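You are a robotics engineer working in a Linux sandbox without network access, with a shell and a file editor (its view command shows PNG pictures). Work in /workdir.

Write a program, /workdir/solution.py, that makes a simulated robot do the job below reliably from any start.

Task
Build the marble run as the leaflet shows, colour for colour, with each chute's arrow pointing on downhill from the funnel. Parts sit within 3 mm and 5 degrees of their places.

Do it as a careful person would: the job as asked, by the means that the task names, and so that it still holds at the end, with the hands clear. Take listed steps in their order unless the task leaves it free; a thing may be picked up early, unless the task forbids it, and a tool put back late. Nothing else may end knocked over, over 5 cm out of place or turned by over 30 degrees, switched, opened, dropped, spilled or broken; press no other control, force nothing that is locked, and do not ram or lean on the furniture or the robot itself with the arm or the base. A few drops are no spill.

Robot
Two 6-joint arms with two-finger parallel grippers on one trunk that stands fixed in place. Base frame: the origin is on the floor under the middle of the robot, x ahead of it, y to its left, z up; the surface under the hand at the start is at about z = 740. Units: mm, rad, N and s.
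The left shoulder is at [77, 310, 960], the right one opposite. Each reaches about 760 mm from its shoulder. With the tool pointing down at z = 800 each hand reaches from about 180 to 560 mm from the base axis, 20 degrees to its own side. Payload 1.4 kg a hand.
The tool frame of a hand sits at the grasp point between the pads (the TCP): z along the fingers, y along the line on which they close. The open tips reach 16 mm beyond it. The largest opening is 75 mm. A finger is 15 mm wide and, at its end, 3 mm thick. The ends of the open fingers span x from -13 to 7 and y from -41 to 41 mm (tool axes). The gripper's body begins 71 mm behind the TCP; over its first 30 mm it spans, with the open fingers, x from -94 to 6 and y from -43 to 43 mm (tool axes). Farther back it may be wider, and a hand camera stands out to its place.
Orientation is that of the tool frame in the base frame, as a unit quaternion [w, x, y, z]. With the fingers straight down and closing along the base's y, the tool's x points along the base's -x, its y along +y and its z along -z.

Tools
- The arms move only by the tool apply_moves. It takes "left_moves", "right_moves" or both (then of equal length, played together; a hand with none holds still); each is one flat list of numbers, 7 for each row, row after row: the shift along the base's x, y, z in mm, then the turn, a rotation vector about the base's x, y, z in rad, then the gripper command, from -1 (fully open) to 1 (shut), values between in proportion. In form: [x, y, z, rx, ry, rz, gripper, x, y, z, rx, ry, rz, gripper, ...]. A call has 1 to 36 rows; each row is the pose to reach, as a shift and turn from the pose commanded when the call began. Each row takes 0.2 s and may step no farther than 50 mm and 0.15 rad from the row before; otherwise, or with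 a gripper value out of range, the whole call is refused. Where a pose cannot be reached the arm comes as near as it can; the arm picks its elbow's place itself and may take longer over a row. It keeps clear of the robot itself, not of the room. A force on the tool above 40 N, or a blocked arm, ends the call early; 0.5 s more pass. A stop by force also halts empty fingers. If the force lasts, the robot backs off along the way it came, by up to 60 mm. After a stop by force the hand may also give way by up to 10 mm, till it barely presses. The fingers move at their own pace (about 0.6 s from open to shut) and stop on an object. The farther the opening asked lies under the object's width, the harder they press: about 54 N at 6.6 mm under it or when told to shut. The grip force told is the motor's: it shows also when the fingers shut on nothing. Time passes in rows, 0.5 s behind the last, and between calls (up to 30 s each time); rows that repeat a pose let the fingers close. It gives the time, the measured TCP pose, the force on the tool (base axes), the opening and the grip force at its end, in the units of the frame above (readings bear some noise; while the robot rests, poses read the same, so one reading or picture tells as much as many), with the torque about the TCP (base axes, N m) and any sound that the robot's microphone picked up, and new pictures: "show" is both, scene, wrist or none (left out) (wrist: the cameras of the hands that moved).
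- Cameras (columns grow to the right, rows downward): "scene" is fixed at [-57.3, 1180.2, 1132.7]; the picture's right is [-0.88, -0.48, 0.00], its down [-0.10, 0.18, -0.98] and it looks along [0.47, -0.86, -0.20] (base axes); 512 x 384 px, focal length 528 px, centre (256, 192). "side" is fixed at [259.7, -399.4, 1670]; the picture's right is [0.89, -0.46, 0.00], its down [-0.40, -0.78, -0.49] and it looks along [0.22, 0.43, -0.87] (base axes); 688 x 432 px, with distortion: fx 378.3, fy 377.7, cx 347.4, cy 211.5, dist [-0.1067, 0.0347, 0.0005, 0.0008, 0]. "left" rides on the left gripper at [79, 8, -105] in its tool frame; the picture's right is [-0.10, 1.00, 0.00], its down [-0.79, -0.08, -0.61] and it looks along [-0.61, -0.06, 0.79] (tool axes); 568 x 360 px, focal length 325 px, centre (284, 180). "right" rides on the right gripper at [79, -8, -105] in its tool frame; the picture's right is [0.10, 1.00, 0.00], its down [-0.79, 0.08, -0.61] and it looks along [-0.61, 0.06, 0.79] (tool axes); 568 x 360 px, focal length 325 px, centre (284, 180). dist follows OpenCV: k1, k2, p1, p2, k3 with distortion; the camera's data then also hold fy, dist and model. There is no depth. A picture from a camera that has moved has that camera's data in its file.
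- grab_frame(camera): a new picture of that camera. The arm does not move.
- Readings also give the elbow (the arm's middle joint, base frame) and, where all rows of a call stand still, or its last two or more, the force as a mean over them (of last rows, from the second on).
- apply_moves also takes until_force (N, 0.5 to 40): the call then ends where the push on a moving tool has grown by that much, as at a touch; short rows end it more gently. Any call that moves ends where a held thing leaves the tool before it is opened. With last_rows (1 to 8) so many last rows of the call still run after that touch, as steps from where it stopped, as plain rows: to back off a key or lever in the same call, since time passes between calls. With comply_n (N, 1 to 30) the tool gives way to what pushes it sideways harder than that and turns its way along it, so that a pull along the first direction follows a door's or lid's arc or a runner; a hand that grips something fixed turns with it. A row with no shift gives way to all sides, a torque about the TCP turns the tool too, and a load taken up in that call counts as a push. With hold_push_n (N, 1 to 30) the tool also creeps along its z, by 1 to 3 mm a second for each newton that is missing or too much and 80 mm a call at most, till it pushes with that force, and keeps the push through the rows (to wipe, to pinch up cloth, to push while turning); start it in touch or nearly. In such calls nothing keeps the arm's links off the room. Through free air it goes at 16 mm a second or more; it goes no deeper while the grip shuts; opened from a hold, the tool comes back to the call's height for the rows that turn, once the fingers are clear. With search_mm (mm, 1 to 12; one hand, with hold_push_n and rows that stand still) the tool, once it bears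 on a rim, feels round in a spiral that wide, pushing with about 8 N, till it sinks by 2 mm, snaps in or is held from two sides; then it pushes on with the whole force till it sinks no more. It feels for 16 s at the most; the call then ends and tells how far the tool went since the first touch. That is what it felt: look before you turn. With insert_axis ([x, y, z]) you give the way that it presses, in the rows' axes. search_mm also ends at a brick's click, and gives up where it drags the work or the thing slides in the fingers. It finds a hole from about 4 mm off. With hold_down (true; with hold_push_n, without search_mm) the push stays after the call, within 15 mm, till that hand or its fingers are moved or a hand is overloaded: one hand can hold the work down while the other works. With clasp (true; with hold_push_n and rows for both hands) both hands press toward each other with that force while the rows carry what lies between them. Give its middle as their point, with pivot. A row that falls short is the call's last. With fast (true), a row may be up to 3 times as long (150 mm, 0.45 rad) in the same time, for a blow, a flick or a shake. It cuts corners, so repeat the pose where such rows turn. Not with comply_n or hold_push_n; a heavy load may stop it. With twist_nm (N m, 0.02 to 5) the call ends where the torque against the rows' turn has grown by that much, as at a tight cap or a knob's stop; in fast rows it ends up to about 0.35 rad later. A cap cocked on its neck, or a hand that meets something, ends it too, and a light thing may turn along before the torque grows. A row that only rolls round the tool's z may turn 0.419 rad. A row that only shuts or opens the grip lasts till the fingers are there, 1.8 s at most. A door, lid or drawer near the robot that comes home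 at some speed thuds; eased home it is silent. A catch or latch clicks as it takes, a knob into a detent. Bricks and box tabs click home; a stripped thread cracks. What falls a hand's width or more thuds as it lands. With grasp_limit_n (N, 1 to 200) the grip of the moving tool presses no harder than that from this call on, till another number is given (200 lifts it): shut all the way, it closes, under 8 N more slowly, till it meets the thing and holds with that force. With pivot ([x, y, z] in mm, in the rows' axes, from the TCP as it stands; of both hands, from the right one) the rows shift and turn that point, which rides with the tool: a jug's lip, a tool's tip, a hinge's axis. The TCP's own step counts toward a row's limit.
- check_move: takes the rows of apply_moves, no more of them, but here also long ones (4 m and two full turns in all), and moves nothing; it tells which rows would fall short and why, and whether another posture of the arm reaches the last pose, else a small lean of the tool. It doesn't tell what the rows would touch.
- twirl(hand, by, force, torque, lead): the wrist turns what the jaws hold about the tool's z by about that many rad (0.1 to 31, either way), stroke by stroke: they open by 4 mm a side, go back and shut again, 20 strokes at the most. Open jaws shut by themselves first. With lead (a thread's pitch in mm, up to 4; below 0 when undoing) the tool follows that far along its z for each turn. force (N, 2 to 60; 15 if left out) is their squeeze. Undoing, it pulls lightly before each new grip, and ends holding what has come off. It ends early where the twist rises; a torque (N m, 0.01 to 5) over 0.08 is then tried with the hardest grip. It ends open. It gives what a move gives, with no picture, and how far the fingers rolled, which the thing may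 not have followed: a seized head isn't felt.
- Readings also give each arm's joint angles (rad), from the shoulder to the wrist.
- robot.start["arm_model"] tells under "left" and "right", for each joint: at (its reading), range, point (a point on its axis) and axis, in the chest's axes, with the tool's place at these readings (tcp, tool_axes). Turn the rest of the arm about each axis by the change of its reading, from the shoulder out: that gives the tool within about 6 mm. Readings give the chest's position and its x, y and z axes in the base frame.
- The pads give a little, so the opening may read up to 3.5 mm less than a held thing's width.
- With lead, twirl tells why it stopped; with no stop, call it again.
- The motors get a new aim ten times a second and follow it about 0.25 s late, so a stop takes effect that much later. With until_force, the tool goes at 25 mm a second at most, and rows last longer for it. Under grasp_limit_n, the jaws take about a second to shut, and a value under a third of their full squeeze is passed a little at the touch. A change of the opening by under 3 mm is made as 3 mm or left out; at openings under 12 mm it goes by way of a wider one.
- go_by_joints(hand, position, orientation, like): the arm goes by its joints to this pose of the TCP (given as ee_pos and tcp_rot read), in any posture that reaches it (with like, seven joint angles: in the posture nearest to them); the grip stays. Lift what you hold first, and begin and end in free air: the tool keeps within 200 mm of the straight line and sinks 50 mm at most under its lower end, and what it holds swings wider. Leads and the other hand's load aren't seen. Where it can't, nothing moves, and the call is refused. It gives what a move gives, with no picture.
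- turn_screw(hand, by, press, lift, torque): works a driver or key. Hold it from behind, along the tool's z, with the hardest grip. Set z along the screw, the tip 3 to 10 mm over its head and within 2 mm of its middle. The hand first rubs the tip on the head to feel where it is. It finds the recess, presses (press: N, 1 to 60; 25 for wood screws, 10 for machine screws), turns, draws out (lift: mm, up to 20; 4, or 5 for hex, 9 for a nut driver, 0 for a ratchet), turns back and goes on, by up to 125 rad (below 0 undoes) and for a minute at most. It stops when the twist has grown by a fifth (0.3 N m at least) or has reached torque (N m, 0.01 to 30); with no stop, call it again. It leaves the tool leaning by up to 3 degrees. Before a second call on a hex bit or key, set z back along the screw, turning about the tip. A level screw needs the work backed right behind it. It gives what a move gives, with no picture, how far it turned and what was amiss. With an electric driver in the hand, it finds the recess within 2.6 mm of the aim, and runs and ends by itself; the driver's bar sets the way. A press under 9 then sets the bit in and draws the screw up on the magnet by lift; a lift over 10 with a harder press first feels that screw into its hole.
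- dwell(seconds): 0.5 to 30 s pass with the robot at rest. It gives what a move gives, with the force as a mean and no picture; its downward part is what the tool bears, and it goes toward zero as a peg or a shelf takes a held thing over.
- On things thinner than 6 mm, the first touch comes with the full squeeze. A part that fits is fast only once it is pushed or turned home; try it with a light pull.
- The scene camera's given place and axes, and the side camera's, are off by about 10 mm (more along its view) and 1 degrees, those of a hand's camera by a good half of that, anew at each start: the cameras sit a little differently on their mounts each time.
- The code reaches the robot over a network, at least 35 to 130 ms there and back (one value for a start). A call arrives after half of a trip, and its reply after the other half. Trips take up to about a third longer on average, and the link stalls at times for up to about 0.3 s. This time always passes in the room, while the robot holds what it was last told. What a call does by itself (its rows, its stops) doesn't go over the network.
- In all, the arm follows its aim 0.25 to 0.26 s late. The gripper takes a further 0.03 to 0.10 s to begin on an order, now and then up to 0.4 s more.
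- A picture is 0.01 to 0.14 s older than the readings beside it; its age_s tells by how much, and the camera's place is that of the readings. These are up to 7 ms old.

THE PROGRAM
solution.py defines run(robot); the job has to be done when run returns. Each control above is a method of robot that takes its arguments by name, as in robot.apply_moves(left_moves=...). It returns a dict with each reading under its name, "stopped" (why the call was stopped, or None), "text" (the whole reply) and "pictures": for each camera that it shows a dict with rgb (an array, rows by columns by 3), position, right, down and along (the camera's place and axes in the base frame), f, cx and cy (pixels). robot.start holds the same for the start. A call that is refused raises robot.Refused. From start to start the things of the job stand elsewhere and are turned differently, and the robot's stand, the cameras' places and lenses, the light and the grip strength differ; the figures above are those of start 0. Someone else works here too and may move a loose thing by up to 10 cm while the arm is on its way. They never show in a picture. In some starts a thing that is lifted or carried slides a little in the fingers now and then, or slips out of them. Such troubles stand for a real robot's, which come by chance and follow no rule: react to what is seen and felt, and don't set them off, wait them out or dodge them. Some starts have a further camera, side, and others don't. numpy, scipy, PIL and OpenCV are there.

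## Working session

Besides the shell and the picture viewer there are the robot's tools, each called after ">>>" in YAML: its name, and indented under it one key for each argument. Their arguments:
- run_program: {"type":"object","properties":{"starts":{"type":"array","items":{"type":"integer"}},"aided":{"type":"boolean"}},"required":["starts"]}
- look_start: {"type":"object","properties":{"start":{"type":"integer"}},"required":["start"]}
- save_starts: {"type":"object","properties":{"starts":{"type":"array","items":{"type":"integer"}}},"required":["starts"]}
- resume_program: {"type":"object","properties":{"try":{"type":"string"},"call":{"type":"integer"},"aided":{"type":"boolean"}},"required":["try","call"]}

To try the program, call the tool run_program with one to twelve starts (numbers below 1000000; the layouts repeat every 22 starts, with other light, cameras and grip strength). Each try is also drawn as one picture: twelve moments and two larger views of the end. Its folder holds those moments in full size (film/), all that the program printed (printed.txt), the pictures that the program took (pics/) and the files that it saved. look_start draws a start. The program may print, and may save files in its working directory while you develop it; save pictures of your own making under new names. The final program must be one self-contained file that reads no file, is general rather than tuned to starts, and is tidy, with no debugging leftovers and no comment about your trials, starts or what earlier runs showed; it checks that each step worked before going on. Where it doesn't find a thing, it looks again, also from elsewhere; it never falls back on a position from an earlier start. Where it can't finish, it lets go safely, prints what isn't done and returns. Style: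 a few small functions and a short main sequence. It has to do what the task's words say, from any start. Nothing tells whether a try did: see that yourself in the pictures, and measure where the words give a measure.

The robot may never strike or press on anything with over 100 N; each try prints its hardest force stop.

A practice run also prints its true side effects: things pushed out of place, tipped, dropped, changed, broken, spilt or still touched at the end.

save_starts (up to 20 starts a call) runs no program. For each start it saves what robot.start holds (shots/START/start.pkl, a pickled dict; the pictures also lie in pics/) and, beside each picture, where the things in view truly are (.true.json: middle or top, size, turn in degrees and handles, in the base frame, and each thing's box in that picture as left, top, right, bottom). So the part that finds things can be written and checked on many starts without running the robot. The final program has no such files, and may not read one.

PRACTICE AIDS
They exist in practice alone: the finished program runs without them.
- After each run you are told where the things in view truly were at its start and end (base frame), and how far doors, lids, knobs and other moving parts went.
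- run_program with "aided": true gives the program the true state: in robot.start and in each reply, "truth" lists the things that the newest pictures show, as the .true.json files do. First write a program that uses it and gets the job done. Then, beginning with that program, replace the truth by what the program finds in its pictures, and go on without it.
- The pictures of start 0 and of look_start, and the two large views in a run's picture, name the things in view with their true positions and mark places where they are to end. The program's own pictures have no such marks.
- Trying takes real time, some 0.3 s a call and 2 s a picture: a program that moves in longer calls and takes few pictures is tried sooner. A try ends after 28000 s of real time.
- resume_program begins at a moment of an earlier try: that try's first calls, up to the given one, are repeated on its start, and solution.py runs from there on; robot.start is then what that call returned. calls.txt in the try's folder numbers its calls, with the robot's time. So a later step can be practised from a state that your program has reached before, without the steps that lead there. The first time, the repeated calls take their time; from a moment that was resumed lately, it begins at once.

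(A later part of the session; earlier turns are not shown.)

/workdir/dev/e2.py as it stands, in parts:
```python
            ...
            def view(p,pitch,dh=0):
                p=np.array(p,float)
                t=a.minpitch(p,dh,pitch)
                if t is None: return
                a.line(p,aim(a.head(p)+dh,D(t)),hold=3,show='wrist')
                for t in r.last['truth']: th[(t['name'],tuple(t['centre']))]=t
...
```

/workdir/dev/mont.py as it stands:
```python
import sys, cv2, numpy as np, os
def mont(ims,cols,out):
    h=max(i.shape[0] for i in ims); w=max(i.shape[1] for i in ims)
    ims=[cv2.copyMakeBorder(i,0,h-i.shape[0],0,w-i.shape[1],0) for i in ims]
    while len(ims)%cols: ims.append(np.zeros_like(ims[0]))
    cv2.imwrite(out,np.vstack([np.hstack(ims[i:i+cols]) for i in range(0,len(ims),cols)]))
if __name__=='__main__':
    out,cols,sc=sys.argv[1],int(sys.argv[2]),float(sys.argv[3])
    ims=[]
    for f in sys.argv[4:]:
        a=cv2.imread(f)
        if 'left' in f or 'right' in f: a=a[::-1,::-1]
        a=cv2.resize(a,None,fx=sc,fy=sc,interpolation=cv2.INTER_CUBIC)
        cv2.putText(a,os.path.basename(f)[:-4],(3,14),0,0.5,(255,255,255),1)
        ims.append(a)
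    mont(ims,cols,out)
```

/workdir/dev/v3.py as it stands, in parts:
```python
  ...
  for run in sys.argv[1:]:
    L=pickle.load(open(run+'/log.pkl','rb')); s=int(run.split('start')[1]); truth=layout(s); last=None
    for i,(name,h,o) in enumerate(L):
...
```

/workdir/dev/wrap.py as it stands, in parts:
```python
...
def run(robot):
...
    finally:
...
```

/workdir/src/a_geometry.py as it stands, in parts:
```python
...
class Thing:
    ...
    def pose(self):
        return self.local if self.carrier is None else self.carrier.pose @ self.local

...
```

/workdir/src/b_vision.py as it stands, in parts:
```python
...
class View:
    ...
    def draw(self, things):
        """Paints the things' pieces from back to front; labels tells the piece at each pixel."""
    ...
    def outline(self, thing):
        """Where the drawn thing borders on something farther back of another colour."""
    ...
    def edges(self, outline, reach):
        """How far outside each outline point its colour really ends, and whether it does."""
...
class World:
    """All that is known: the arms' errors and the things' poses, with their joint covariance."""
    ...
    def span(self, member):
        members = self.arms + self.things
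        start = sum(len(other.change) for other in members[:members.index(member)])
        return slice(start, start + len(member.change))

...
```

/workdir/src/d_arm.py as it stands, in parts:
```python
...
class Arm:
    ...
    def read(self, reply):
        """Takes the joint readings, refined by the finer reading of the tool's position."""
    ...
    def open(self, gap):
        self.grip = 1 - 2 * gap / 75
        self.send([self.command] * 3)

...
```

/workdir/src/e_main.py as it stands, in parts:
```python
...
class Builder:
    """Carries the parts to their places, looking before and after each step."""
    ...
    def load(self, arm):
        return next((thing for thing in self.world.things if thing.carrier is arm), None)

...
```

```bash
    def release(self, part):
        """Opens the fingers, rises from the part and looks how it stands."""
        arm = part.carrier
        self.world.put(part, part.pose, spread(1.5, 3, 0.03, 0.02))
        arm.open(HOLDS[part.kind].opening)
        self.rise(arm, pillars(part.kind, part.pose)[:, Z].max())
        self.look(arm)
        part.plugged = False

    def rise(self, arm, level):
        """Lifts the fingertips above a level, or as far as the arm reaches."""
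        start, height = arm.pose, level + 6 - moved(arm.pose, FINGER[1:3])[:, Z].min()
        if height > 0:
            arm.line(reachable(arm, lambda lift: raised(start, lift), height))

    def carry(self, part, leg, place):
        """Carries a part along one leg, to a place of the leaflet or to a spot on the table."""
        self.pick(part, leg)
        if place is None:
            self.lower(part, leg.end, lambda: leg.end, 0)
        else:
            self.lower(part, leg.end, lambda: self.goal(place), SPIGOT)
        self.release(part)
        if place is not None and part.seen == self.world.pictures and in_place(inverse(self.world.base.pose) @ part.pose, part, place):
            self.world.put(part, part.pose, SEATED, self.world.base)
            part.place = place

    def recover(self):
        """After trouble: sets down what a hand still holds, and brings the hand clear."""
        for arm in self.arms:
            part = self.load(arm)
            if part is not None and arm.gap < HOLDS[part.kind].width / 2:
                self.world.forget(part)
            elif part is not None:
                self.set_aside(part)
            elif arm.grip > 0.9 and not arm.parked:
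                arm.open(max(arm.gap + 18, 24))
            if not arm.parked:
                self.rise(arm, TABLE + 70)

    def set_aside(self, part):
        arm, room = part.carrier, self.room()
        tools = inverse(part.local)[None]
        stops = [Stop(part.kind, pose, tools, [arm], room, 24) for pose in free_spots(part.kind, np.eye(4), room, 240)]
        stop = min(stops, key=lambda stop: stop.costs[0, 0] + norm(stop.pose[:3, 3] - part.pose[:3, 3]) / 100)
        end = stop.poses[stop.best[0, 0]]
        self.lower(part, end, lambda: end, 0)
        self.release(part)

    def open_places(self):
        """The places still empty in the first step of the leaflet that isn't finished."""
        empty = ([place for place in step if self.world.seated(place) is None] for step in LEAFLET)
        return next((places for places in empty if places), [])

    def plan(self):
        """The next leg: the part, how it is carried and the place it goes to, if any."""
        world, places = self.world, self.open_places()
        for place in places:
            perches = {other: self.goal(other) for other in places if other != place and other[:2] == place[:2]}
            parts = [part for part in world.parts(*place[:2]) if part.place is None or part.place in self.perched]
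            routes = [(route(part, self.goal(place), self.arms, world.things, perches.values()), part) for part in parts]
            possible = [option for option in routes if total(option[0]) < np.inf]
            if not possible:
                continue
            fair = [option for option in possible if total(option[0]) < 60]
            if fair and place.kind == "column":
                legs, part = max(fair, key=lambda option: total(option[0]))
            else:
                legs, part = min(possible, key=lambda option: total(option[0]))
            if len(legs) > 1:
                place = next((other for other, pose in perches.items() if near(pose, turned_like(part.kind, legs[0].end, pose), 1, 0.1)), None)
            return part, legs[0], place
        raise Trouble("no part can be brought to its place")

    perched = ()

    def build(self):
        for _ in range(ATTEMPTS):
            try:
                self.search()
                if not self.open_places():
                    return
                self.carry(*self.plan())
            except Trouble as trouble:
                print("Trying again:", trouble)
                self.recover()


def reachable(arm, tool, height):
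    """The pose tool(height), or as much lower as the arm's reach asks."""
    heights = np.r_[np.arange(height, HOVER, -2), min(height, HOVER)]
    return tool(next((h for h in heights if arm.leeway(tool(h)) > 0.06), heights[-1]))


def run(robot):
    builder = Builder(robot)
    builder.survey()
    builder.build()
    for arm in builder.arms:
        builder.park(arm)
    for step in LEAFLET:
        for place in step:
            if builder.world.seated(place) is None:
                print(f"Not done: the {place.colour} {place.kind} on the {' and '.join(place.towers)} tower")
E
python - <<'E'
p='/workdir/src/c_planning.py'; s=open(p).read()
s=s.replace('Leg = namedtuple("Leg", "cost arm grasp start end")','Leg = namedtuple("Leg", "cost arm grasp line start end")')
s=s.replace('''def crowding(clearance):
    return np.where(clearance >= 2, (10 / np.maximum(clearance, 1.0)) ** 2, np.inf)


''','')
s=s.replace('def tool_costs(arm, tools, opening, room):','def tool_costs(arm, tools, opening, room, caution=1):')
s=s.replace("usable = margin > 0.04","usable = margin > 0.04 * caution")
s=s.replace('''    costs[usable] = (crowding(clearance) + (0.22''','''    crowding = np.where(clearance >= 2 * caution, (10 / np.maximum(clearance, 1.0)) ** 2, np.inf)
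    costs[usable] = (crowding + (0.22''')
s=s.replace('''def leg(start, end, arms, tools, grasp_costs):''','''def leg(kind, start, end, arms, tools, grasp_costs):''')
s=s.replace('''    return Leg(costs[best], arms[best[0]], tools[best[1]],
''','''    line = min(HOLDS[kind].lines, key=lambda line: norm(line - tools[best[1]][:2, 3]))
    return Leg(costs[best], arms[best[0]], tools[best[1]], line,
''')
s=s.replace("[leg(start, end,","[leg(kind, start, end,").replace("[leg(start, stop, arms, tools, grasp_costs), leg(stop, end,","[leg(kind, start, stop, arms, tools, grasp_costs), leg(kind, stop, end,")
open(p,'w').write(s)
E
cat > dev/wrap.py <<'E'


# ================= development wrapper
import os, pickle, time, traceback
np.set_printoptions(precision=1, suppress=True, linewidth=220)
LOG = []; EV = open('ev.txt', 'w') if not globals().get('OFFLINE') else __import__('sys').stdout
def ev(*a): print(*a, file=EV, flush=True)
class Rec:
    def __init__(s, robot):
        s.r = robot; s.start = robot.start; s.Refused = robot.Refused; s.n = 0; s.keep('start', {}, robot.start)
    def keep(s, name, kw, o):
        s.last = o; c = dict(o)
        if 'pictures' in c: c['pictures'] = {k: dict(v, rgb=cv2.imencode('.png', v['rgb'])[1]) for k, v in c['pictures'].items() if k in SIDES}
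        LOG.append((name, kw, c))
    def __getattr__(s, name):
        def call(**kw):
            o = getattr(s.r, name)(**kw); s.n += 1; s.keep(name, kw, o)
            extra = [l for l in o['text'].split('\n') if l and not l.startswith(('time', 'left_', 'right_', 'chest', 'left joints', 'right joints'))]
            extra = [l for l in extra if 'picture' not in l and '.png' not in l]
            if extra or o['stopped']: ev('   ! call', s.n, o['stopped'], extra)
            return o
        return call
def overlay(view, things, text):
    view.draw(things); im = (255 * view.light[:, :, ::-1] ** (1 / 2.2)).astype(np.uint8).copy()
    for t in things:
        o = view.outline(t); d, f = view.edges(o, 3)
        for p, ok in zip(o.pixels, f & (abs(d) < 1.6)): im[int(p[1] + .5), int(p[0] + .5)] = (255, 255, 0) if ok else (0, 0, 255)
    im = np.ascontiguousarray(im[::-1, ::-1]); cv2.putText(im, text, (3, 14), 0, .5, (255, 255, 255)); return im
def brief(t): return '%s(%d,%d,%d%s)' % (t, *t.pose[:3, 3], '' if t.pose[2, 2] > .998 else ' tilt%d' % np.degrees(np.arccos(t.pose[2, 2])))
def truth_of(w, t):
    T = [u for u in w.arms[0].robot.last.get('truth', []) if u['name'] == str(t) or (t.kind == 'base' and 'base' in u['name'])]
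    return min(T, key=lambda u: norm(u['centre'] - moved(t.pose, [(0, 0, 29)])[0])) if T else None
_update = World.update
def update(w, view):
    a = view.arm; p0 = a.pose.copy(); before = {t: (t.pose.copy(), brief(t), t.place) for t in w.things}; t0 = time.process_time(); _update(w, view); dt = time.process_time() - t0
    d = difference(a.pose, p0); view.draw(w.things); M = [(t, view.match(t)) for t in w.things]
    notes = ['+' + brief(t) for t in w.things if t not in before] + ['-' + v[1] for t, v in before.items() if t not in w.things]
    notes += ['~%s>%s' % (before[t][1], brief(t)) for t in w.things if t in before and t.carrier is not a and (norm(t.pose[:3, 3] - before[t][0][:3, 3]) > 4 or t.place != before[t][2] or (t.kind == 'chute' and t.pose[:3, 0] @ before[t][0][:3, 0] < .99))]
    notes += ['?%s a%d v%.2f f%.2f s%.2f' % (t, m.area, m.share, m.fill, m.support) for t, m in M if judged(m) and m.support < .6]
    for t, m in M:
        if t.carrier is a:
            c = difference(t.local, inverse(p0) @ before[t][0]) if t in before else np.zeros(6)
            notes.append('held s%.2f chg %.1fmm %.1fdeg' % (m.support, norm(c[:3]), np.degrees(norm(c[3:5] if t.kind != 'chute' else c[3:]))))
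            u, b = truth_of(w, t), truth_of(w, w.base)
            if u and b and u['tilt'] < 10:
                B = shift((*b['centre'][:2], 740)) @ turn(Z, np.radians(b['yaw'])); e = moved(inverse(w.base.pose) @ t.pose, [(0, 0, 28 if t.kind in ('turret',) else 29)])[0] - moved(inverse(B), [u['centre']])[0]
                notes.append('viserr %s' % e)
    ev('  look %d (call %d) %s %.1fs corr %s %.1fdeg' % (w.pictures, a.robot.n, a.side[0], dt, d[:3], np.degrees(norm(d[3:]))), *notes)
    if not globals().get('OFFLINE'): cv2.imwrite('v%03d.jpg' % w.pictures, overlay(view, w.things, '%d %s' % (w.pictures, a.side)))
    elif 'IMS' in globals(): IMS[w.pictures] = overlay(view, w.things, '%d %s' % (w.pictures, a.side))
World.update = update
CTL = []
_follow = Arm.follow
def follow(a, path):
    q0, c0, w0, l0 = a.reading, a.command, a.way, a.lags; _follow(a, path); CTL.append(dict(side=a.side, q0=q0, c0=c0, w0=w0, lags=l0, path=path, c=a.command, q=a.reading, way=a.way, call=a.robot.n))
    ev('    move %d rows %s err %s bend %.2f' % (len(path), a.pose_at(path[-1])[:3, 3] - a.pose_at(q0)[:3, 3], a.pose[:3, 3] - a.pose_at(path[-1])[:3, 3], bend_of(a.reading)))
Arm.follow = follow
def traced(cls, name, say):
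    f = getattr(cls, name)
    def g(s, *a, **k):
        r = f(s, *a, **k); say(s, r, *a, **k); return r
    setattr(cls, name, g)
def say_plan(b, r):
    part, leg, place = r; T = leg.start @ leg.grasp; E = leg.end @ leg.grasp
    ev('PLAN t%.0f call %d' % (b.robot.last['time'], b.robot.n), brief(part), leg.arm.side, 'cost %.0f pitch %d z %d' % (leg.cost, np.degrees(np.arccos(-leg.grasp[2, 2])), leg.grasp[2, 3]), 'to', leg.end[:3, 3], place and place[2:], 'margins %.2f %.2f' % (leg.arm.leeway(T), leg.arm.leeway(E)))
traced(Builder, 'plan', say_plan)
traced(Builder, 'home_in', lambda b, r, arm, tool, pts, *a: ev('   homed %.1f' % r, (moved(tool(), pts) - moved(arm.pose, pts))[0]))
traced(Builder, 'pick', lambda b, r, part, leg: ev('   picked gap', leg.arm.gap))
def say_carry(b, r, part, leg, place):
    ev('   CARRIED', brief(part), 'seated' if part.place else 'NOT SEATED' if place else 'staged', (inverse(b.world.base.pose @ seat(place)) @ part.pose)[:3, 3] if place else '')
traced(Builder, 'carry', say_carry)
traced(Builder, 'survey', lambda b, r: ev('errors', *[np.r_[a.error[:3], np.degrees(a.error[3:])] for a in b.arms], len(b.world.things)))
_recover = Builder.recover
def recover(b, *a):
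    ev('TROUBLE', __import__('sys').exc_info()[1]); b.troubles = getattr(b, 'troubles', 0) + 1
    if b.troubles > int(globals().get('MAXT', 6)): raise SystemError('too many troubles')
    return _recover(b, *a)
Builder.recover = recover
_run = run
def run(robot):
    r = Rec(robot); t0 = time.time()
    try: _run(r)
    except Exception: ev(traceback.format_exc()); print(traceback.format_exc()[-600:])
    finally:
        print('calls', r.n, 'robot time', r.last.get('time'), 'real %.0f cpu %.0f' % (time.time() - t0, time.process_time()))
        if not globals().get('OFFLINE'): pickle.dump(LOG, open('log.pkl', 'wb')); pickle.dump(CTL, open('ctl.pkl', 'wb'))
E
cat > dev/mk.sh <<'E'
#!/bin/sh
cd /workdir && cat src/*.py dev/wrap.py > solution.py && python -m py_compile solution.py && (python -m pyflakes solution.py 2>/dev/null | head)
E
cat > dev/p1.py <<'E'
import sys,time,glob,pickle,os; sys.path.insert(0,'dev')
from lay import layout
for f in sorted(glob.glob('src/*.py')): exec(compile(open(f).read(),f,'exec'))
np.set_printoptions(precision=1,suppress=True,linewidth=200)
class Fake:
    def __init__(s,st): s.start=st
def things_of(s):
    out=[]
    for t in layout(s):
        c,k=t['name'].split()[0],t['name'].split()[-1]
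        if k in DRUMS: out.append(Thing(c,k,shift((*t['centre'][:2],740))@turn(Z,np.radians(t['yaw']))))
    return out
def desc(l,kind,room):
    o=[]
    for P in (l.start,l.end):
        T=P@l.grasp; hd=np.degrees(np.arctan2(-T[0,1],T[1,1]))
        o.append('(%d,%d,%d) h%d c%d m%.2f'%(*P[:3,3],hd,room.clearance(moved(T,hand_points(l.arm.mount,HOLDS[kind].opening))),min(l.arm.leeway(raised(T,HOVER)),l.arm.leeway(T))))
    return '%s p%d z%d %s>%s'%(l.arm.side[0],np.degrees(np.arccos(-l.grasp[2,2])),l.grasp[2,3],*o)
def builder(s,err=None):
    b=Builder(Fake(pickle.load(open(f'shots/{s}/start.pkl','rb'))))
    for t in things_of(s):
        b.world.put(t,t.pose,RESTING)
        if t.kind=='base': b.world.base=t
    if err is not None:
        for a in b.arms: a.correct(np.array(err,float))
    return b
if __name__=='__main__':
  err=eval(os.environ.get('ERR','None'))
  for s in map(int,sys.argv[1:]):
    t0=time.time(); b=builder(s,err); w=b.world; print('== layout',s); n=0
    while b.open_places() and n<30:
        n+=1
        try: p,l,pl=b.plan()
        except Trouble as e: print('  TROUBLE',e,b.open_places()); break
        if l.cost>float(os.environ.get('TH',0)) or pl is None: print(' ',p,pl and pl[2:],int(l.cost),desc(l,p.kind,b.room(p)))
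        w.put(p,l.end,RESTING); p.place=pl
        if pl: w.put(p,l.end,SEATED,w.base)
    print('  legs',n,'time %.1f'%(time.time()-t0))
E
sh dev/mk.sh; python dev/p1.py 0; TH=14 python dev/p1.py 1 2 6
```

```text
== layout 0
  red column (('red',), 0) 11 r p54 z48 (692,-102,740) h-7 c24 m0.59>(633,91,760) h35 c22 m0.34
  blue column (('blue',), 0) 9 l p45 z38 (417,285,740) h-3 c23 m0.41>(623,-17,760) h-30 c17 m0.57
  yellow column (('yellow',), 0) 8 r p31 z39 (468,-290,740) h2 c23 m0.88>(514,-7,760) h30 c18 m1.01
  green column (('green',), 0) 8 l p31 z39 (554,213,740) h-10 c23 m1.24>(524,101,760) h-25 c18 m1.22
  blue column (('blue',), 1) 9 r p45 z38 (470,-121,740) h22 c23 m0.80>(623,-17,808) h30 c18 m0.66
  red column (('red',), 1) 9 l p38 z39 (470,402,740) h14 c23 m0.81>(633,91,808) h-20 c17 m0.57
  teal chute None 9 r p27 z53 (619,-158,740) h-22 c29 m0.50>(510,-360,740) h29 c37 m0.95
  teal chute (('yellow', 'green'), 1) 9 r p27 z43 (510,-360,740) h-40 c27 m1.00>(519,46,808) h74 c20 m0.60
  red column (('red',), 2) 9 l p38 z39 (483,208,740) h-11 c23 m0.86>(633,91,856) h-25 c17 m0.39
  purple chute (('blue', 'yellow'), 2) 9 r p27 z53 (548,-204,740) h-24 c37 m0.94>(569,-12,856) h54 c30 m0.54
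  orange chute (('red', 'blue'), 3) 10 l p45 z59 (615,252,740) h-2 c28 m1.25>(628,37,904) h-15 c35 m0.51
  pink turret (('blue',), 4) 10 r p52 z28 (478,-214,740) h12 c14 m0.59>(623,-17,952) h24 c15 m0.50
  pink turret (('green',), 2) 9 l p31 z30 (493,284,740) h0 c14 m0.99>(524,101,856) h-20 c15 m0.93
  pink turret (('yellow',), 3) 10 r p52 z28 (740,-203,740) h9 c14 m0.42>(514,-7,904) h30 c15 m1.31
  yellow funnel (('red',), 4) 9 l p50 z63 (713,284,740) h-4 c40 m0.74>(633,91,952) h-25 c40 m0.45
  legs 15 time 6.5
== layout 1
  teal chute None 9 r p27 z53 (628,-184,740) h-25 c37 m0.57>(480,-90,740) h70 c37 m0.84
  legs 15 time 5.2
== layout 2
  red column (('red',), 0) 15 r p64 z56 (689,-108,740) h-14 c12 m0.80>(679,85,760) h39 c18 m0.26
  teal chute (('yellow', 'green'), 1) 19 r p54 z57 (581,-213,740) h-56 c20 m0.55>(557,71,808) h100 c36 m0.13
  legs 14 time 3.3
== layout 6
  red column (('red',), 0) 24 r p66 z61 (749,-110,740) h-14 c6 m0.19>(696,82,760) h35 c8 m0.16
  teal chute None 10 r p27 z53 (619,-173,740) h-20 c33 m0.53>(480,-450,740) h29 c37 m0.85
  pink turret (('yellow',), 3) 16 r p58 z35 (772,-194,740) h5 c7 m0.20>(555,17,904) h29 c20 m1.19
  legs 15 time 6.3
```

>>> run_program:
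  starts: [0]
  aided: true

```text
start 0: the program ran to its end; ended at 302 s after 216 calls; force stops 0; side effects: mr blue1 is still touched; picture: runs/014_start0/film.png
truly, at the start (base frame, mm): marble run base middle [574.0, 42.0, 755.0], turned -95.0 degrees; red column middle [483.0, 208.0, 769.0], turned -56.0 degrees; red column middle [692.0, -102.0, 769.0], turned -77.0 degrees; red column middle [470.0, 402.0, 769.0], turned -125.0 degrees; blue column middle [470.0, -121.0, 769.0], turned -103.0 degrees; blue column middle [417.0, 285.0, 769.0], turned -98.0 degrees; yellow column middle [468.0, -290.0, 769.0], turned -98.0 degrees; green column middle [554.0, 213.0, 769.0], turned -90.0 degrees; orange chute middle [615.0, 252.0, 769.0], turned -82.0 degrees; purple chute middle [548.0, -204.0, 769.0], turned 96.0 degrees; teal chute middle [619.0, -158.0, 769.0], turned -82.0 degrees; yellow funnel middle [713.0, 284.0, 768.0], turned -110.0 degrees; pink turret middle [478.0, -214.0, 768.0], turned -77.0 degrees; pink turret middle [493.0, 284.0, 768.0], turned -65.0 degrees; pink turret middle [740.0, -203.0, 768.0], turned -61.0 degrees
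truly, at the end (base frame, mm): marble run base middle [574.0, 42.0, 755.0], turned -95.0 degrees; red column middle [483.0, 208.0, 769.0], turned -56.0 degrees; red column middle [634.0, 92.0, 789.0], turned -36.0 degrees; red column middle [470.0, 402.0, 769.0], turned -125.0 degrees; blue column middle [476.0, -110.0, 786.0], turned -104.0 degrees; blue column middle [624.0, -18.0, 789.0], turned -116.0 degrees; yellow column middle [468.0, -290.0, 769.0], turned -98.0 degrees; green column middle [554.0, 213.0, 769.0], turned -90.0 degrees; orange chute middle [615.0, 252.0, 769.0], turned -82.0 degrees; purple chute middle [548.0, -204.0, 769.0], turned 96.0 degrees; teal chute middle [619.0, -158.0, 769.0], turned -82.0 degrees; yellow funnel middle [713.0, 284.0, 768.0], turned -110.0 degrees; pink turret middle [478.0, -214.0, 768.0], turned -77.0 degrees; pink turret middle [493.0, 284.0, 768.0], turned -65.0 degrees; pink turret middle [740.0, -203.0, 768.0], turned -61.0 degrees
Trying again: the blue column can't be set down as it is held
Trying again: the blue column can't be set down as it is held
Trying again: the blue column can't be set down as it is held
Trying again: the blue column can't be set down as it is held
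Trying again: the blue column can't be set down as it is held
Trying again: the blue column can't be set down as it is held
Trying again: the blue column can't be set down as it is held
 held

During handling of the above exception, another exception occurred:

Traceback (most recent call last):
  File "solution.py", line 1556, in run
    try: _run(r)
         ~~~~^^^
  File "solution.py", line 1468, in run
    builder.build()
    ~~~~~~~~~~~~~^^
  File "solution.py", line 1456, in build
    self.recover()
    ~~~~~~~~~~~~^^
  File "solution.py", line 1550, in recover
    if b.troubles > int(globals().get('MAXT', 6)): raise SystemError('too many troubles')
                                                   ^^^^^^^^^^^^^^^^^^^^^^^^^^^^^^^^^^^^^^
SystemError: too many troubles

calls 216 robot time 302.3 real 188 cpu 33
```

```bash
cd /workdir && head -120 runs/014_start0/ev.txt | cut -c1-330
```

```text
    move 15 rows [ -42.4 -248.    44.3] err [-2.8  1.6 -0.1] bend 1.39
    move 23 rows [ 135.6 -388.2   17.7] err [ 0.5  0.5 -1.4] bend 0.53
  look 1 (call 6) l 1.3s corr [-2.8 -4.3 -2.8] 2.1deg +white base(570,40,740) +blue column(470,-124,740) +pink turret(480,-216,739) +purple chute(550,-206,739) +yellow column(472,-295,739)
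    move 16 rows [-57.3 243.6  25.4] err [-0.   0.   0.2] bend 1.15
  look 2 (call 8) l 0.7s corr [-4.6 -0.4  2.8] 0.8deg +blue column(411,281,740) +green column(549,211,740) +pink turret(487,282,739) +pink turret(741,-202,739) +red column(462,398,740) +red column(478,205,739) +red column(691,-102,740) +teal chute(619,-158,740)
    move 11 rows [-39.7 134.6 -33. ] err [-1.8  0.3  0.2] bend 1.34
    move 22 rows [107.5 371.3   9.3] err [ 1. -0. -1.] bend 0.53
  look 3 (call 12) r 0.4s corr [-1.7 -6.3 -1.2] 1.6deg +orange chute(605,248,739)
    move 16 rows [ -58.7 -232.8   23.1] err [ 0.7  0.5 -0.9] bend 1.18
  look 4 (call 14) r 0.2s corr [3.8 3.1 2.4] 0.2deg
errors [-9.3 -5.7  0.2 -1.5 -0.4  1.3] [ 2.1 -3.2  1.2  0.6  0.1  1.4] 14
    move 11 rows [107.  121.1 -21.5] err [-2.2 -1.8 -2.9] bend 0.86
  look 5 (call 17) r 0.3s corr [-3.2 -0.2 -2. ] 0.5deg +yellow funnel(705,282,739)
PLAN t41 call 17 red column(692,-100,739) right cost 11 pitch 54 z 48 to [631.2  92.9 760.6] (('red',), 0) margins 0.55 0.32
    move 19 rows [ 231.7   77.6 -176.4] err [3.1 4.6 5.8] bend 0.66
  look 6 (call 20) r 0.1s corr [ 0.4  2.7 -1.9] 0.3deg
    move 7 rows [ -5.4  -8.  -42.5] err [-2.8 -0.7 -5. ] bend 0.75
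  look 7 (call 22) r 0.1s corr [-0.4  2.4  1.1] 0.7deg
    move 2 rows [ 5.4 -2.4  2.8] err [1.2 1.2 2.6] bend 0.71
  look 8 (call 24) r 0.1s corr [ 0.1  0.2 -0. ] 0.2deg
    move 2 rows [-2.3 -1.6 -2.1] err [ 0.4 -0.2  0.3] bend 0.71
  look 9 (call 26) r 0.1s corr [-0.2 -0.2  0.1] 0.0deg
   homed 0.6 [-0.3  0.4 -0.6]
    move 3 rows [ 0.  0. 18.] err [-2.4 -1.7 -7.9] bend 0.71
  look 10 (call 29) r 0.2s corr [ 0.3 -0.4 -1.4] 0.2deg held s0.61 chg 0.2mm 0.2deg viserr [-0.1 -0.4  0.9]
   picked gap 34.9
    move 16 rows [-56.7 193.9  43.9] err [-0.7 -2.5 -1.1] bend 0.47
  look 11 (call 31) r 0.1s corr [ 0.8 -5.5 -1.5] 0.5deg held s0.89 chg 3.3mm 1.7deg viserr [-2.5  2.4 -1.3]
    move 4 rows [ -0.8   5.9 -14.6] err [-1.6  0.4 -2.8] bend 0.38
  look 12 (call 33) r 0.1s corr [-0.9 -0.   0.3] 0.1deg ?green column a3846 v0.39 f0.91 s0.56 held s0.92 chg 0.6mm 0.3deg viserr [-1.4  1.8 -1.2]
    move 2 rows [1.9 0.3 1.6] err [-0.7 -0.  -2.8] bend 0.39
  look 13 (call 35) r 0.1s corr [ 0.1  0.4 -0.7] 0.1deg ?green column a3602 v0.38 f0.93 s0.56 held s0.95 chg 0.5mm 0.1deg viserr [-2.3  1.2 -0.4]
    move 2 rows [0.8 0.3 4. ] err [-0.5 -0.5 -3.2] bend 0.40
  look 14 (call 37) r 0.1s corr [-0.5 -0.2 -1.1] 0.1deg ?green column a3681 v0.42 f0.92 s0.53 held s0.97 chg 0.4mm 0.3deg viserr [-1.7  0.8 -0.3]
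    move 2 rows [0.7 0.5 4.4] err [-0.6 -0.4 -3.1] bend 0.39
  look 15 (call 39) r 0.2s corr [-0.2  0.2 -0. ] 0.1deg ?green column a3710 v0.42 f0.91 s0.51 held s0.97 chg 0.3mm 0.0deg viserr [-1.6  0.5 -0.8]
    move 2 rows [1.1 0.8 1.3] err [0.2 0.1 1.8] bend 0.39
  look 16 (call 41) r 0.1s corr [-0.1  0.1  0.2] 0.1deg ?green column a3205 v0.33 f0.90 s0.51 held s0.98 chg 0.2mm 0.2deg viserr [-1.6  0.9 -0.2]
   homed 0.5 [-0.2 -0.3 -1.3]
    move 5 rows [  0.    0.  -16.7] err [0.  0.9 2.9] bend 0.43
  look 17 (call 43) r 0.2s corr [ 0.2 -0.3  2. ] 0.1deg ?green column a3298 v0.33 f0.90 s0.49 held s0.97 chg 0.2mm 0.2deg viserr [-1.2  0.2 -0.1]
    move 5 rows [-0.  -0.  32.8] err [1.4 0.  0.8] bend 0.37
  look 18 (call 46) r 0.1s corr [-0.   1.9 -1.7] 0.2deg ~red column(632,90,764)>red column(632,90,759)
   CARRIED red column(632,90,759) seated [ 0.3 -0.  -0.9]
PLAN t80 call 46 blue column(412,280,740) left cost 10 pitch 45 z 38 to [625.9 -19.  759.9] (('blue',), 0) margins 0.39 0.47
    move 31 rows [-322.9 -523.4  159.5] err [-1.4  0.3  2.5] bend 1.38
    move 25 rows [ 101.5 -152.7 -169.4] err [-0.6 -1.2 -0.6] bend 2.31
  look 19 (call 51) l 0.2s corr [-0.8  1.6  1.3] 0.5deg
    move 8 rows [  0.7  -1.2 -50.9] err [-0.5  0.4 -0.4] bend 2.36
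  look 20 (call 53) l 0.2s corr [-0.5 -0.   0.7] 0.2deg
    move 2 rows [ 1.9 -0.3 -1.1] err [ 0.1 -0.2 -0.1] bend 2.36
  look 21 (call 55) l 0.2s corr [-0.3 -0.6  0.1] 0.0deg
   homed 0.6 [ 0.4  0.4 -0.3]
    move 3 rows [ 0.  0. 18.] err [-0.8 -0.6  0.2] bend 2.35
  look 22 (call 58) l 0.2s corr [-0.   0.4 -0.3] 0.1deg held s0.94 chg 1.5mm 1.1deg viserr [0.9 0.2 0. ]
   picked gap 34.4
    move 39 rows [ 212.  -296.3   33.8] err [ 0.8 -0.9  3.6] bend 0.52
  look 23 (call 61) l 0.2s corr [ 6.4  5.1 -3.1] 0.4deg held s0.85 chg 0.2mm 0.1deg viserr [0.3 1.1 0.1]
    move 4 rows [ -7.   -3.3 -17.1] err [ 1.7  1.5 -4.3] bend 0.63
  look 24 (call 63) l 0.1s corr [-1.1  0.8 -0.7] 0.2deg held s0.91 chg 0.4mm 0.2deg viserr [ 0.2 -0.   0. ]
    move 2 rows [-0.1 -2.2  3.9] err [-1.3  0.2 -4.2] bend 0.64
  look 25 (call 65) l 0.2s corr [ 0.2  0.3 -0.2] 0.1deg held s0.89 chg 0.5mm 0.1deg viserr [-0.3 -0.9  0.8]
    move 2 rows [ 1.2 -0.7  5.9] err [-1.6  0.3 -3.3] bend 0.65
  look 26 (call 67) l 0.2s corr [ 0.1  0.  -0.3] 0.1deg held s0.93 chg 0.5mm 0.1deg viserr [-0.  -1.8  0.8]
    move 2 rows [ 2.1 -0.7  3.4] err [-0.5  0.5  0.6] bend 0.64
  look 27 (call 69) l 0.1s corr [-0.3 -0.3  0.1] 0.0deg held s0.97 chg 0.3mm 0.1deg viserr [-0.4 -1.7  0.1]
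    move 2 rows [ 1.  -0.2  0.7] err [-0.5 -0.2  0. ] bend 0.64
  look 28 (call 71) l 0.1s corr [ 0.1 -0.1 -0. ] 0.1deg held s0.94 chg 0.2mm 0.1deg viserr [-0.8 -2.4 -0.1]
   homed 0.8 [ 0.5  0.4 -1.5]
    move 5 rows [  0.   -0.  -16.8] err [ 0.3 -0.7  8.3] bend 0.65
  look 29 (call 73) l 0.1s corr [-0.1  0.1  1.8] 0.0deg held s0.94 chg 0.2mm 0.1deg viserr [-0.6 -2.3  0.4]
    move 3 rows [1.5 0.6 5.8] err [-1.1  2.2 -5.5] bend 0.55
  look 30 (call 75) l 0.2s corr [-1.7 -2.9 -0.4] 0.2deg held s0.96 chg 0.2mm 0.1deg viserr [-0.5 -2.7  0.2]
    move 2 rows [ 2.2 -0.   5.3] err [ 0.7 -0.4 -1.9] bend 0.55
  look 31 (call 77) l 0.1s corr [-0.2 -0.1 -1.4] 0.1deg held s0.96 chg 0.2mm 0.1deg viserr [-0.9 -3.   0.4]
    move 2 rows [-0.5  0.6  3. ] err [-0.1  0.2 -1. ] bend 0.55
  look 32 (call 79) l 0.2s corr [-0.1 -0.2  0. ] 0.0deg held s0.98 chg 0.0mm 0.1deg viserr [-0.5 -2.5  0.4]
   homed 0.3 [0.1 0.1 1. ]
    move 4 rows [  0.    0.  -14.4] err [-1.5  0.2  0.2] bend 0.59
  look 33 (call 81) l 0.1s corr [0.4 0.  1.7] 0.1deg held s0.91 chg 0.2mm 0.0deg viserr [-1.1 -2.8 -0.2]
    move 6 rows [-0.   0.  40.8] err [-1.1  0.3 -3.1] bend 0.54
  look 34 (call 84) l 0.2s corr [ 1.4 -0.7 -1.8] 0.1deg
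   CARRIED blue column(621,-17,760) NOT SEATED [-0.9 -3.2  0.6]
PLAN t140 call 84 blue column(472,-124,740) left cost 10 pitch 45 z 38 to [625.1 -19.  760.4] (('blue',), 0) margins 1.05 0.56
    move 20 rows [-150.6 -102.1   -4.3] err [-1.4  1.9 -2.9] bend 1.15
  look 35 (call 87) l 0.2s corr [5.2 0.2 0.2] 0.6deg
    move 7 rows [ -5.3  -2.5 -48.3] err [ 0.4 -1.7  0.1] bend 1.22
  look 36 (call 89) l 0.2s corr [-0.1  1.   0.4] 0.2deg ?white base a9871 v0.06 f0.95 s0.47
   homed 1.1 [ 0.5  0.5 -1.5]
    move 3 rows [ 0.  0. 18.] err [-0.4  1.1 -3.9] bend 1.21
  look 37 (call 92) l 0.2s corr [-0.7 -0.2 -1.3] 0.1deg held s0.84 chg 1.6mm 1.2deg viserr [1.3 0.3 0.5]
   picked gap 34.6
TROUBLE the blue column can't be set down as it is held
    move 3 rows [9.4 5.1 9.2] err [0.4 1.5 0.6] bend 1.16
  look 38 (call 94) l 0.2s corr [-2.  -2.2 -0. ] 0.1deg ?white base a8742 v0.06 f0.94 s0.46 held s0.84 chg 0.4mm 0.1deg viserr [ 1.2 -0.5 -0. ]
    move 3 rows [  1.5   1.1 -17.3] err [-2.2 -0.3 -2. ] bend 1.17
  look 39 (call 96) l 0.1s corr [0.5 0.2 1.6] 0.1deg ?white base a13041 v0.07 f0.91 s0.49 held s0.87 chg 0.1mm 0.1deg viserr [1.6 0.6 0.1]
   homed 2.0 [2.  0.  0.1]
    move 2 rows [ 0.  -0.  -5.5] err [ 0.3 -0.2  2.1] bend 1.18
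  look 40 (call 98) l 0.2s corr [ 0.  -0.1 -0. ] 0.0deg held s0.83 chg 0.1mm 0.0deg viserr [1.9 0.  0.6]
    move 6 rows [ 0.   0.  40.5] err [ 0.7 -0.4 -4.2] bend 1.14
  look 41 (call 101) l 0.2s corr [-0.1  0.4 -1.7] 0.2deg
    move 3 rows [ 0.   0.  16.9] err [0.3 0.3 2.9] bend 1.12
PLAN t166 call 102 blue column(478,-120,739) left cost 10 pitch 45 z 38 to [625.  -18.7 760.3] (('blue',), 0) margins 1.06 0.56
    move 2 rows [-0.6 -1.  -3.3] err [1.2 0.8 1.5] bend 1.20
  look 42 (call 105) l 0.2s corr [1.7 1.3 0.7] 0.1deg
    move 8 rows [ -3.3  -1.4 -53. ] err [-1.3 -1.6  0. ] bend 1.25
  look 43 (call 107) l 0.2s corr [0.5 0.4 0.6] 0.3deg ?white base a13005 v0.08 f0.91 s0.39
    move 2 rows [ 1.   1.  -0.1] err [0.3 0.3 0. ] bend 1.25
  look 44 (call 109) l 0.2s corr [-0.   0.   0.2] 0.1deg ?white base a13575 v0.08 f0.91 s0.44
   homed 0.9 [ 0.2 -0.5 -1.2]
    move 3 rows [ 0. -0. 18.] err [-0.8  0.5 -1.6] bend 1.26
  look 45 (call 112) l 0.2s corr [-0.4 -0.1 -1.1] 0.1deg ?white base a10196 v0.08 f0.91 s0.46 held s0.89 chg 2.0mm 0.5deg viserr [2.3 1.6 0.4]
   picked gap 34.2
TROUBLE the blue column can't be set down as it is held
    move 2 rows [ 1.3 -0.2  6.5] err [-0.4  0.9 -1.6] bend 1.22
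  look 46 (call 114) l 0.2s corr [-1.5 -1.8 -0.3] 0.1deg ?white base a8589 v0.07 f0.94 s0.56 held s0.84 chg 0.1mm 0.7deg viserr [2.7 1.  0.2]
    move 3 rows [  1.4   1.3 -15.6] err [-0.6 -1.3 -0.7] bend 1.24
  look 47 (call 116) l 0.2s corr [ 0.  -0.   1.3] 0.0deg ?white base a11958 v0.07 f0.92 s0.47 held s0.90 chg 0.2mm 0.4deg viserr [2.6 2.3 0.2]
   homed 1.5 [ 0.7  1.3 -0.9]
```

```bash
cd /workdir/runs/014_start0 && python ../../dev/mont.py ../../tmp/a.png 3 1.1 v011.jpg v016.jpg v018.jpg v023.jpg v028.jpg v032.jpg v034.jpg v036.jpg v043.jpg
```

```text
(no output)
```

View /workdir/tmp/a.png

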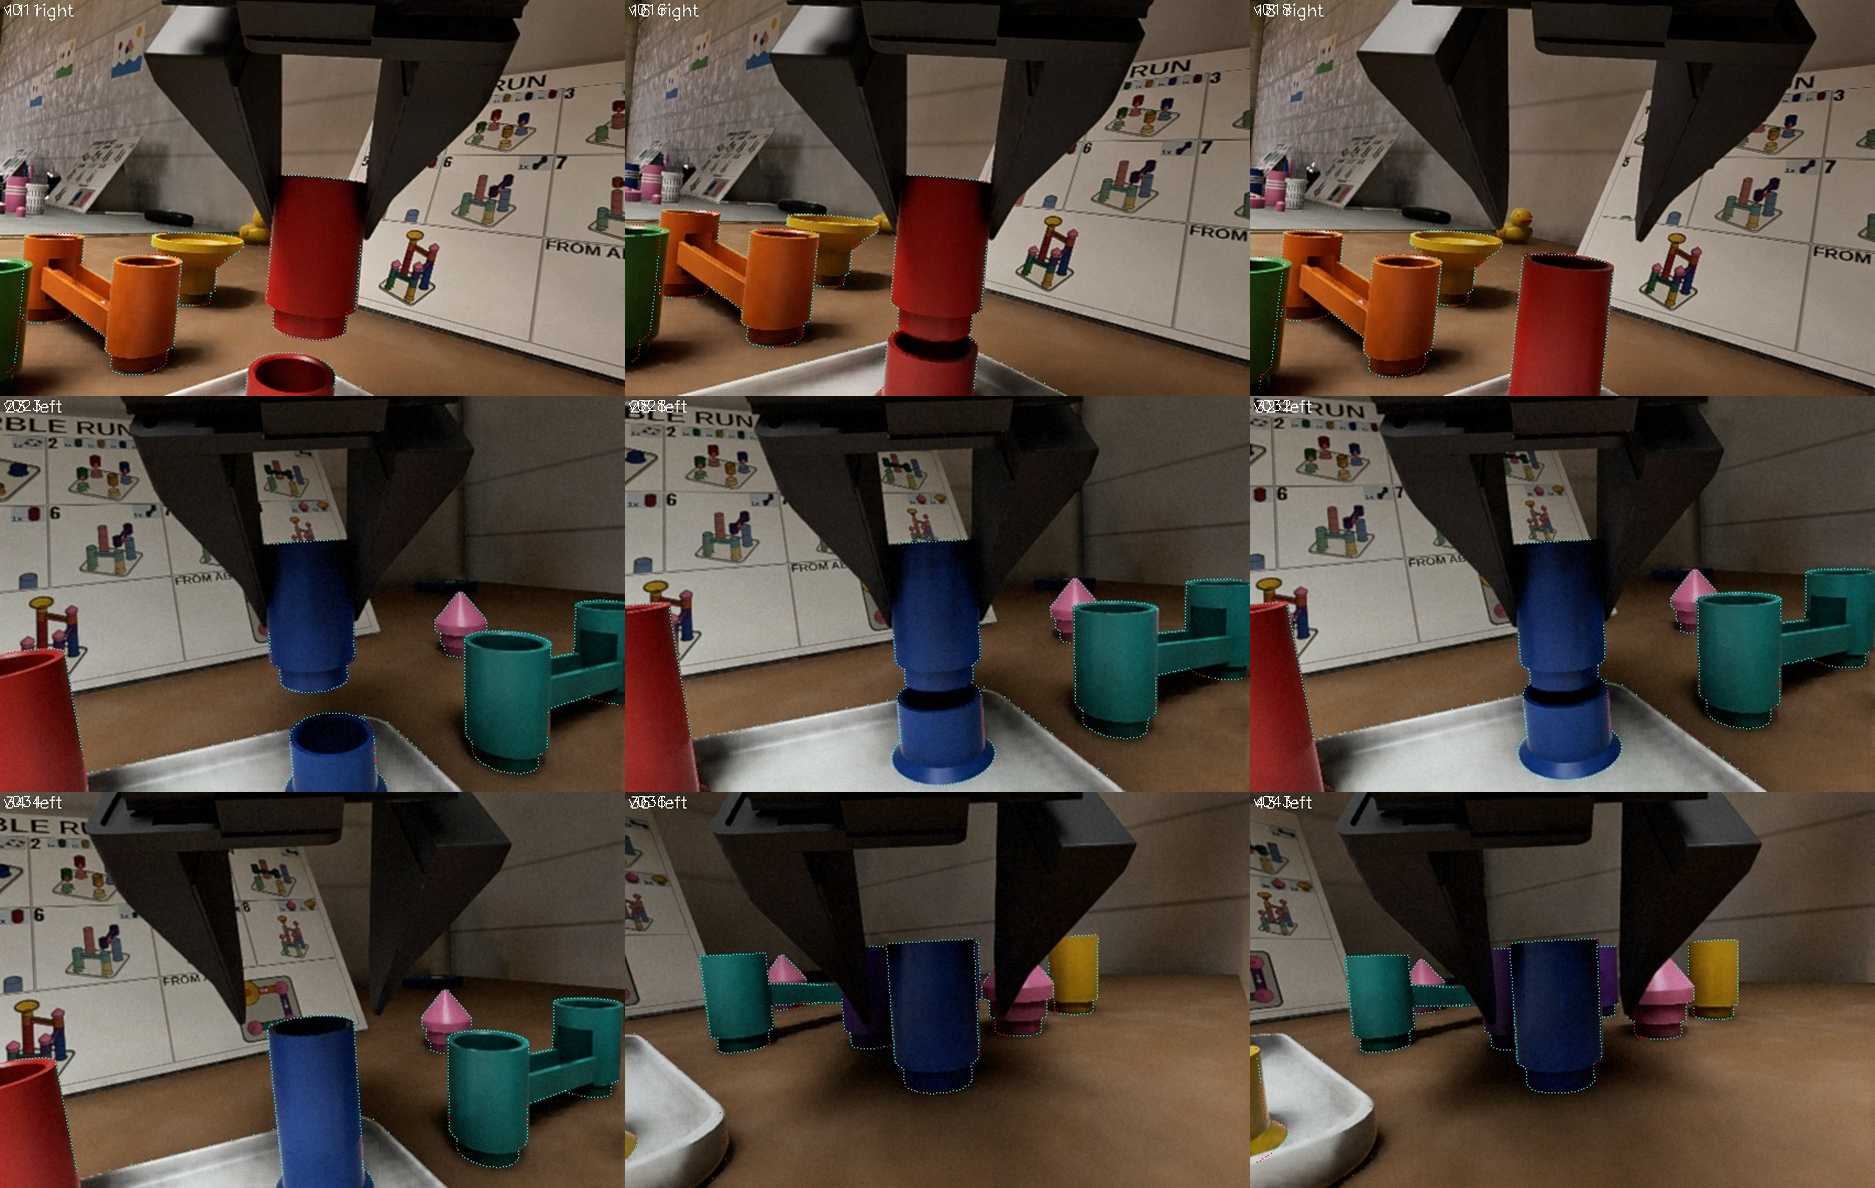

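```bash
cd /workdir && export OPENBLAS_NUM_THREADS=1; cat > dev/replay.py <<'E'
"""replay.py run [last_call]: runs the present code against the logged replies (valid till the calls diverge)."""
import sys,glob,pickle,os; sys.path.insert(0,'dev')
OFFLINE=True; IMS={}
for f in sorted(glob.glob('src/*.py'))+['dev/wrap.py']: exec(compile(open(f).read(),f,'exec'))
from mont import mont
class End(BaseException): pass
def decode(o):
    o=dict(o)
    if 'pictures' in o: o['pictures']={k:dict(v,rgb=cv2.imdecode(v['rgb'],1)) for k,v in o['pictures'].items()}
    return o
class Replay:
    class Refused(Exception): pass
    def __init__(s,run,last=1e9): s.L=pickle.load(open(run+'/log.pkl','rb')); s.start=decode(s.L[0][2]); s.i=0; s.last=last
    def __getattr__(s,name):
        def call(**kw):
            s.i+=1
            if s.i>s.last or s.i>=len(s.L): raise End('end')
            n,k,o=s.L[s.i]
            if n!=name or set(k)!=set(kw): raise End('diverged at %d'%s.i)
            return decode(o)
        return call
_init=Builder.__init__
def init(b,r):
    global B; B=b; _init(b,r)
Builder.__init__=init
_upd=World.update
def upd(w,v):
    global V; V=v; _upd(w,v)
World.update=upd
def go(run_,last=1e9):
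    try: run(Replay(run_,last))
    except End as e: print(e)
def zoom(view,things,box,sc=4):
    view.draw(things); x0,y0,x1,y1=box; im=(255*view.light[::-1,::-1,::-1]**(1/2.2)).astype(np.uint8)
    im=cv2.resize(im[y0:y1,x0:x1],None,fx=sc,fy=sc,interpolation=cv2.INTER_CUBIC)
    for t in things:
        o=view.outline(t); d,f=view.edges(o,5)
        for p,n,dd,ok in zip(o.pixels,o.normals,d,f):
            P=lambda p:tuple(int(v) for v in (np.array([567-p[0]-x0,359-p[1]-y0])+.5)*sc)
            cv2.circle(im,P(p),1,(255,255,0) if ok else (0,0,255),-1)
            if ok: cv2.circle(im,P(p+dd*n),1,(0,255,0),-1)
    return im
if __name__=='__main__':
    go(sys.argv[1],int(sys.argv[2]) if len(sys.argv)>2 else 1e9)
E
cat > dev/d1.py <<'E'
from replay import *
import replay
go('runs/014_start0',79); w=replay.B.world; V=replay.V
cv2.imwrite('tmp/a.png',zoom(V,w.things,(0,150,420,360),4))
sd=np.sqrt(np.diag(w.covariance)); print([ (str(t),sd[w.span(t)]*[1,1,1,57,57,57]) for t in w.things if t.kind=='base' or t.carrier])
print(w.base.pose, np.degrees(np.arctan2(w.base.pose[1,0],w.base.pose[0,0])))
E
python dev/d1.py | tail -8 | cut -c1-400
```

```text
   homed 0.3 [0.1 0.1 1. ]
calls 79 robot time 133.8 real 13 cpu 14
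end
[('white base', array([1.7, 1.9, 0.2, 0.1, 0.1, 0.5])), ('blue column', array([0.5, 0.1, 0.1, 0.3, 0.4, 1.9])), ('red column', array([0.3, 0.6, 0.2, 0.2, 0.2, 0.3]))]
[[ -0.1   1.    0.  573.5]
 [ -1.   -0.1   0.   40.2]
 [  0.   -0.    1.  740.3]
 [  0.    0.    0.    1. ]] -94.19292236578579
```

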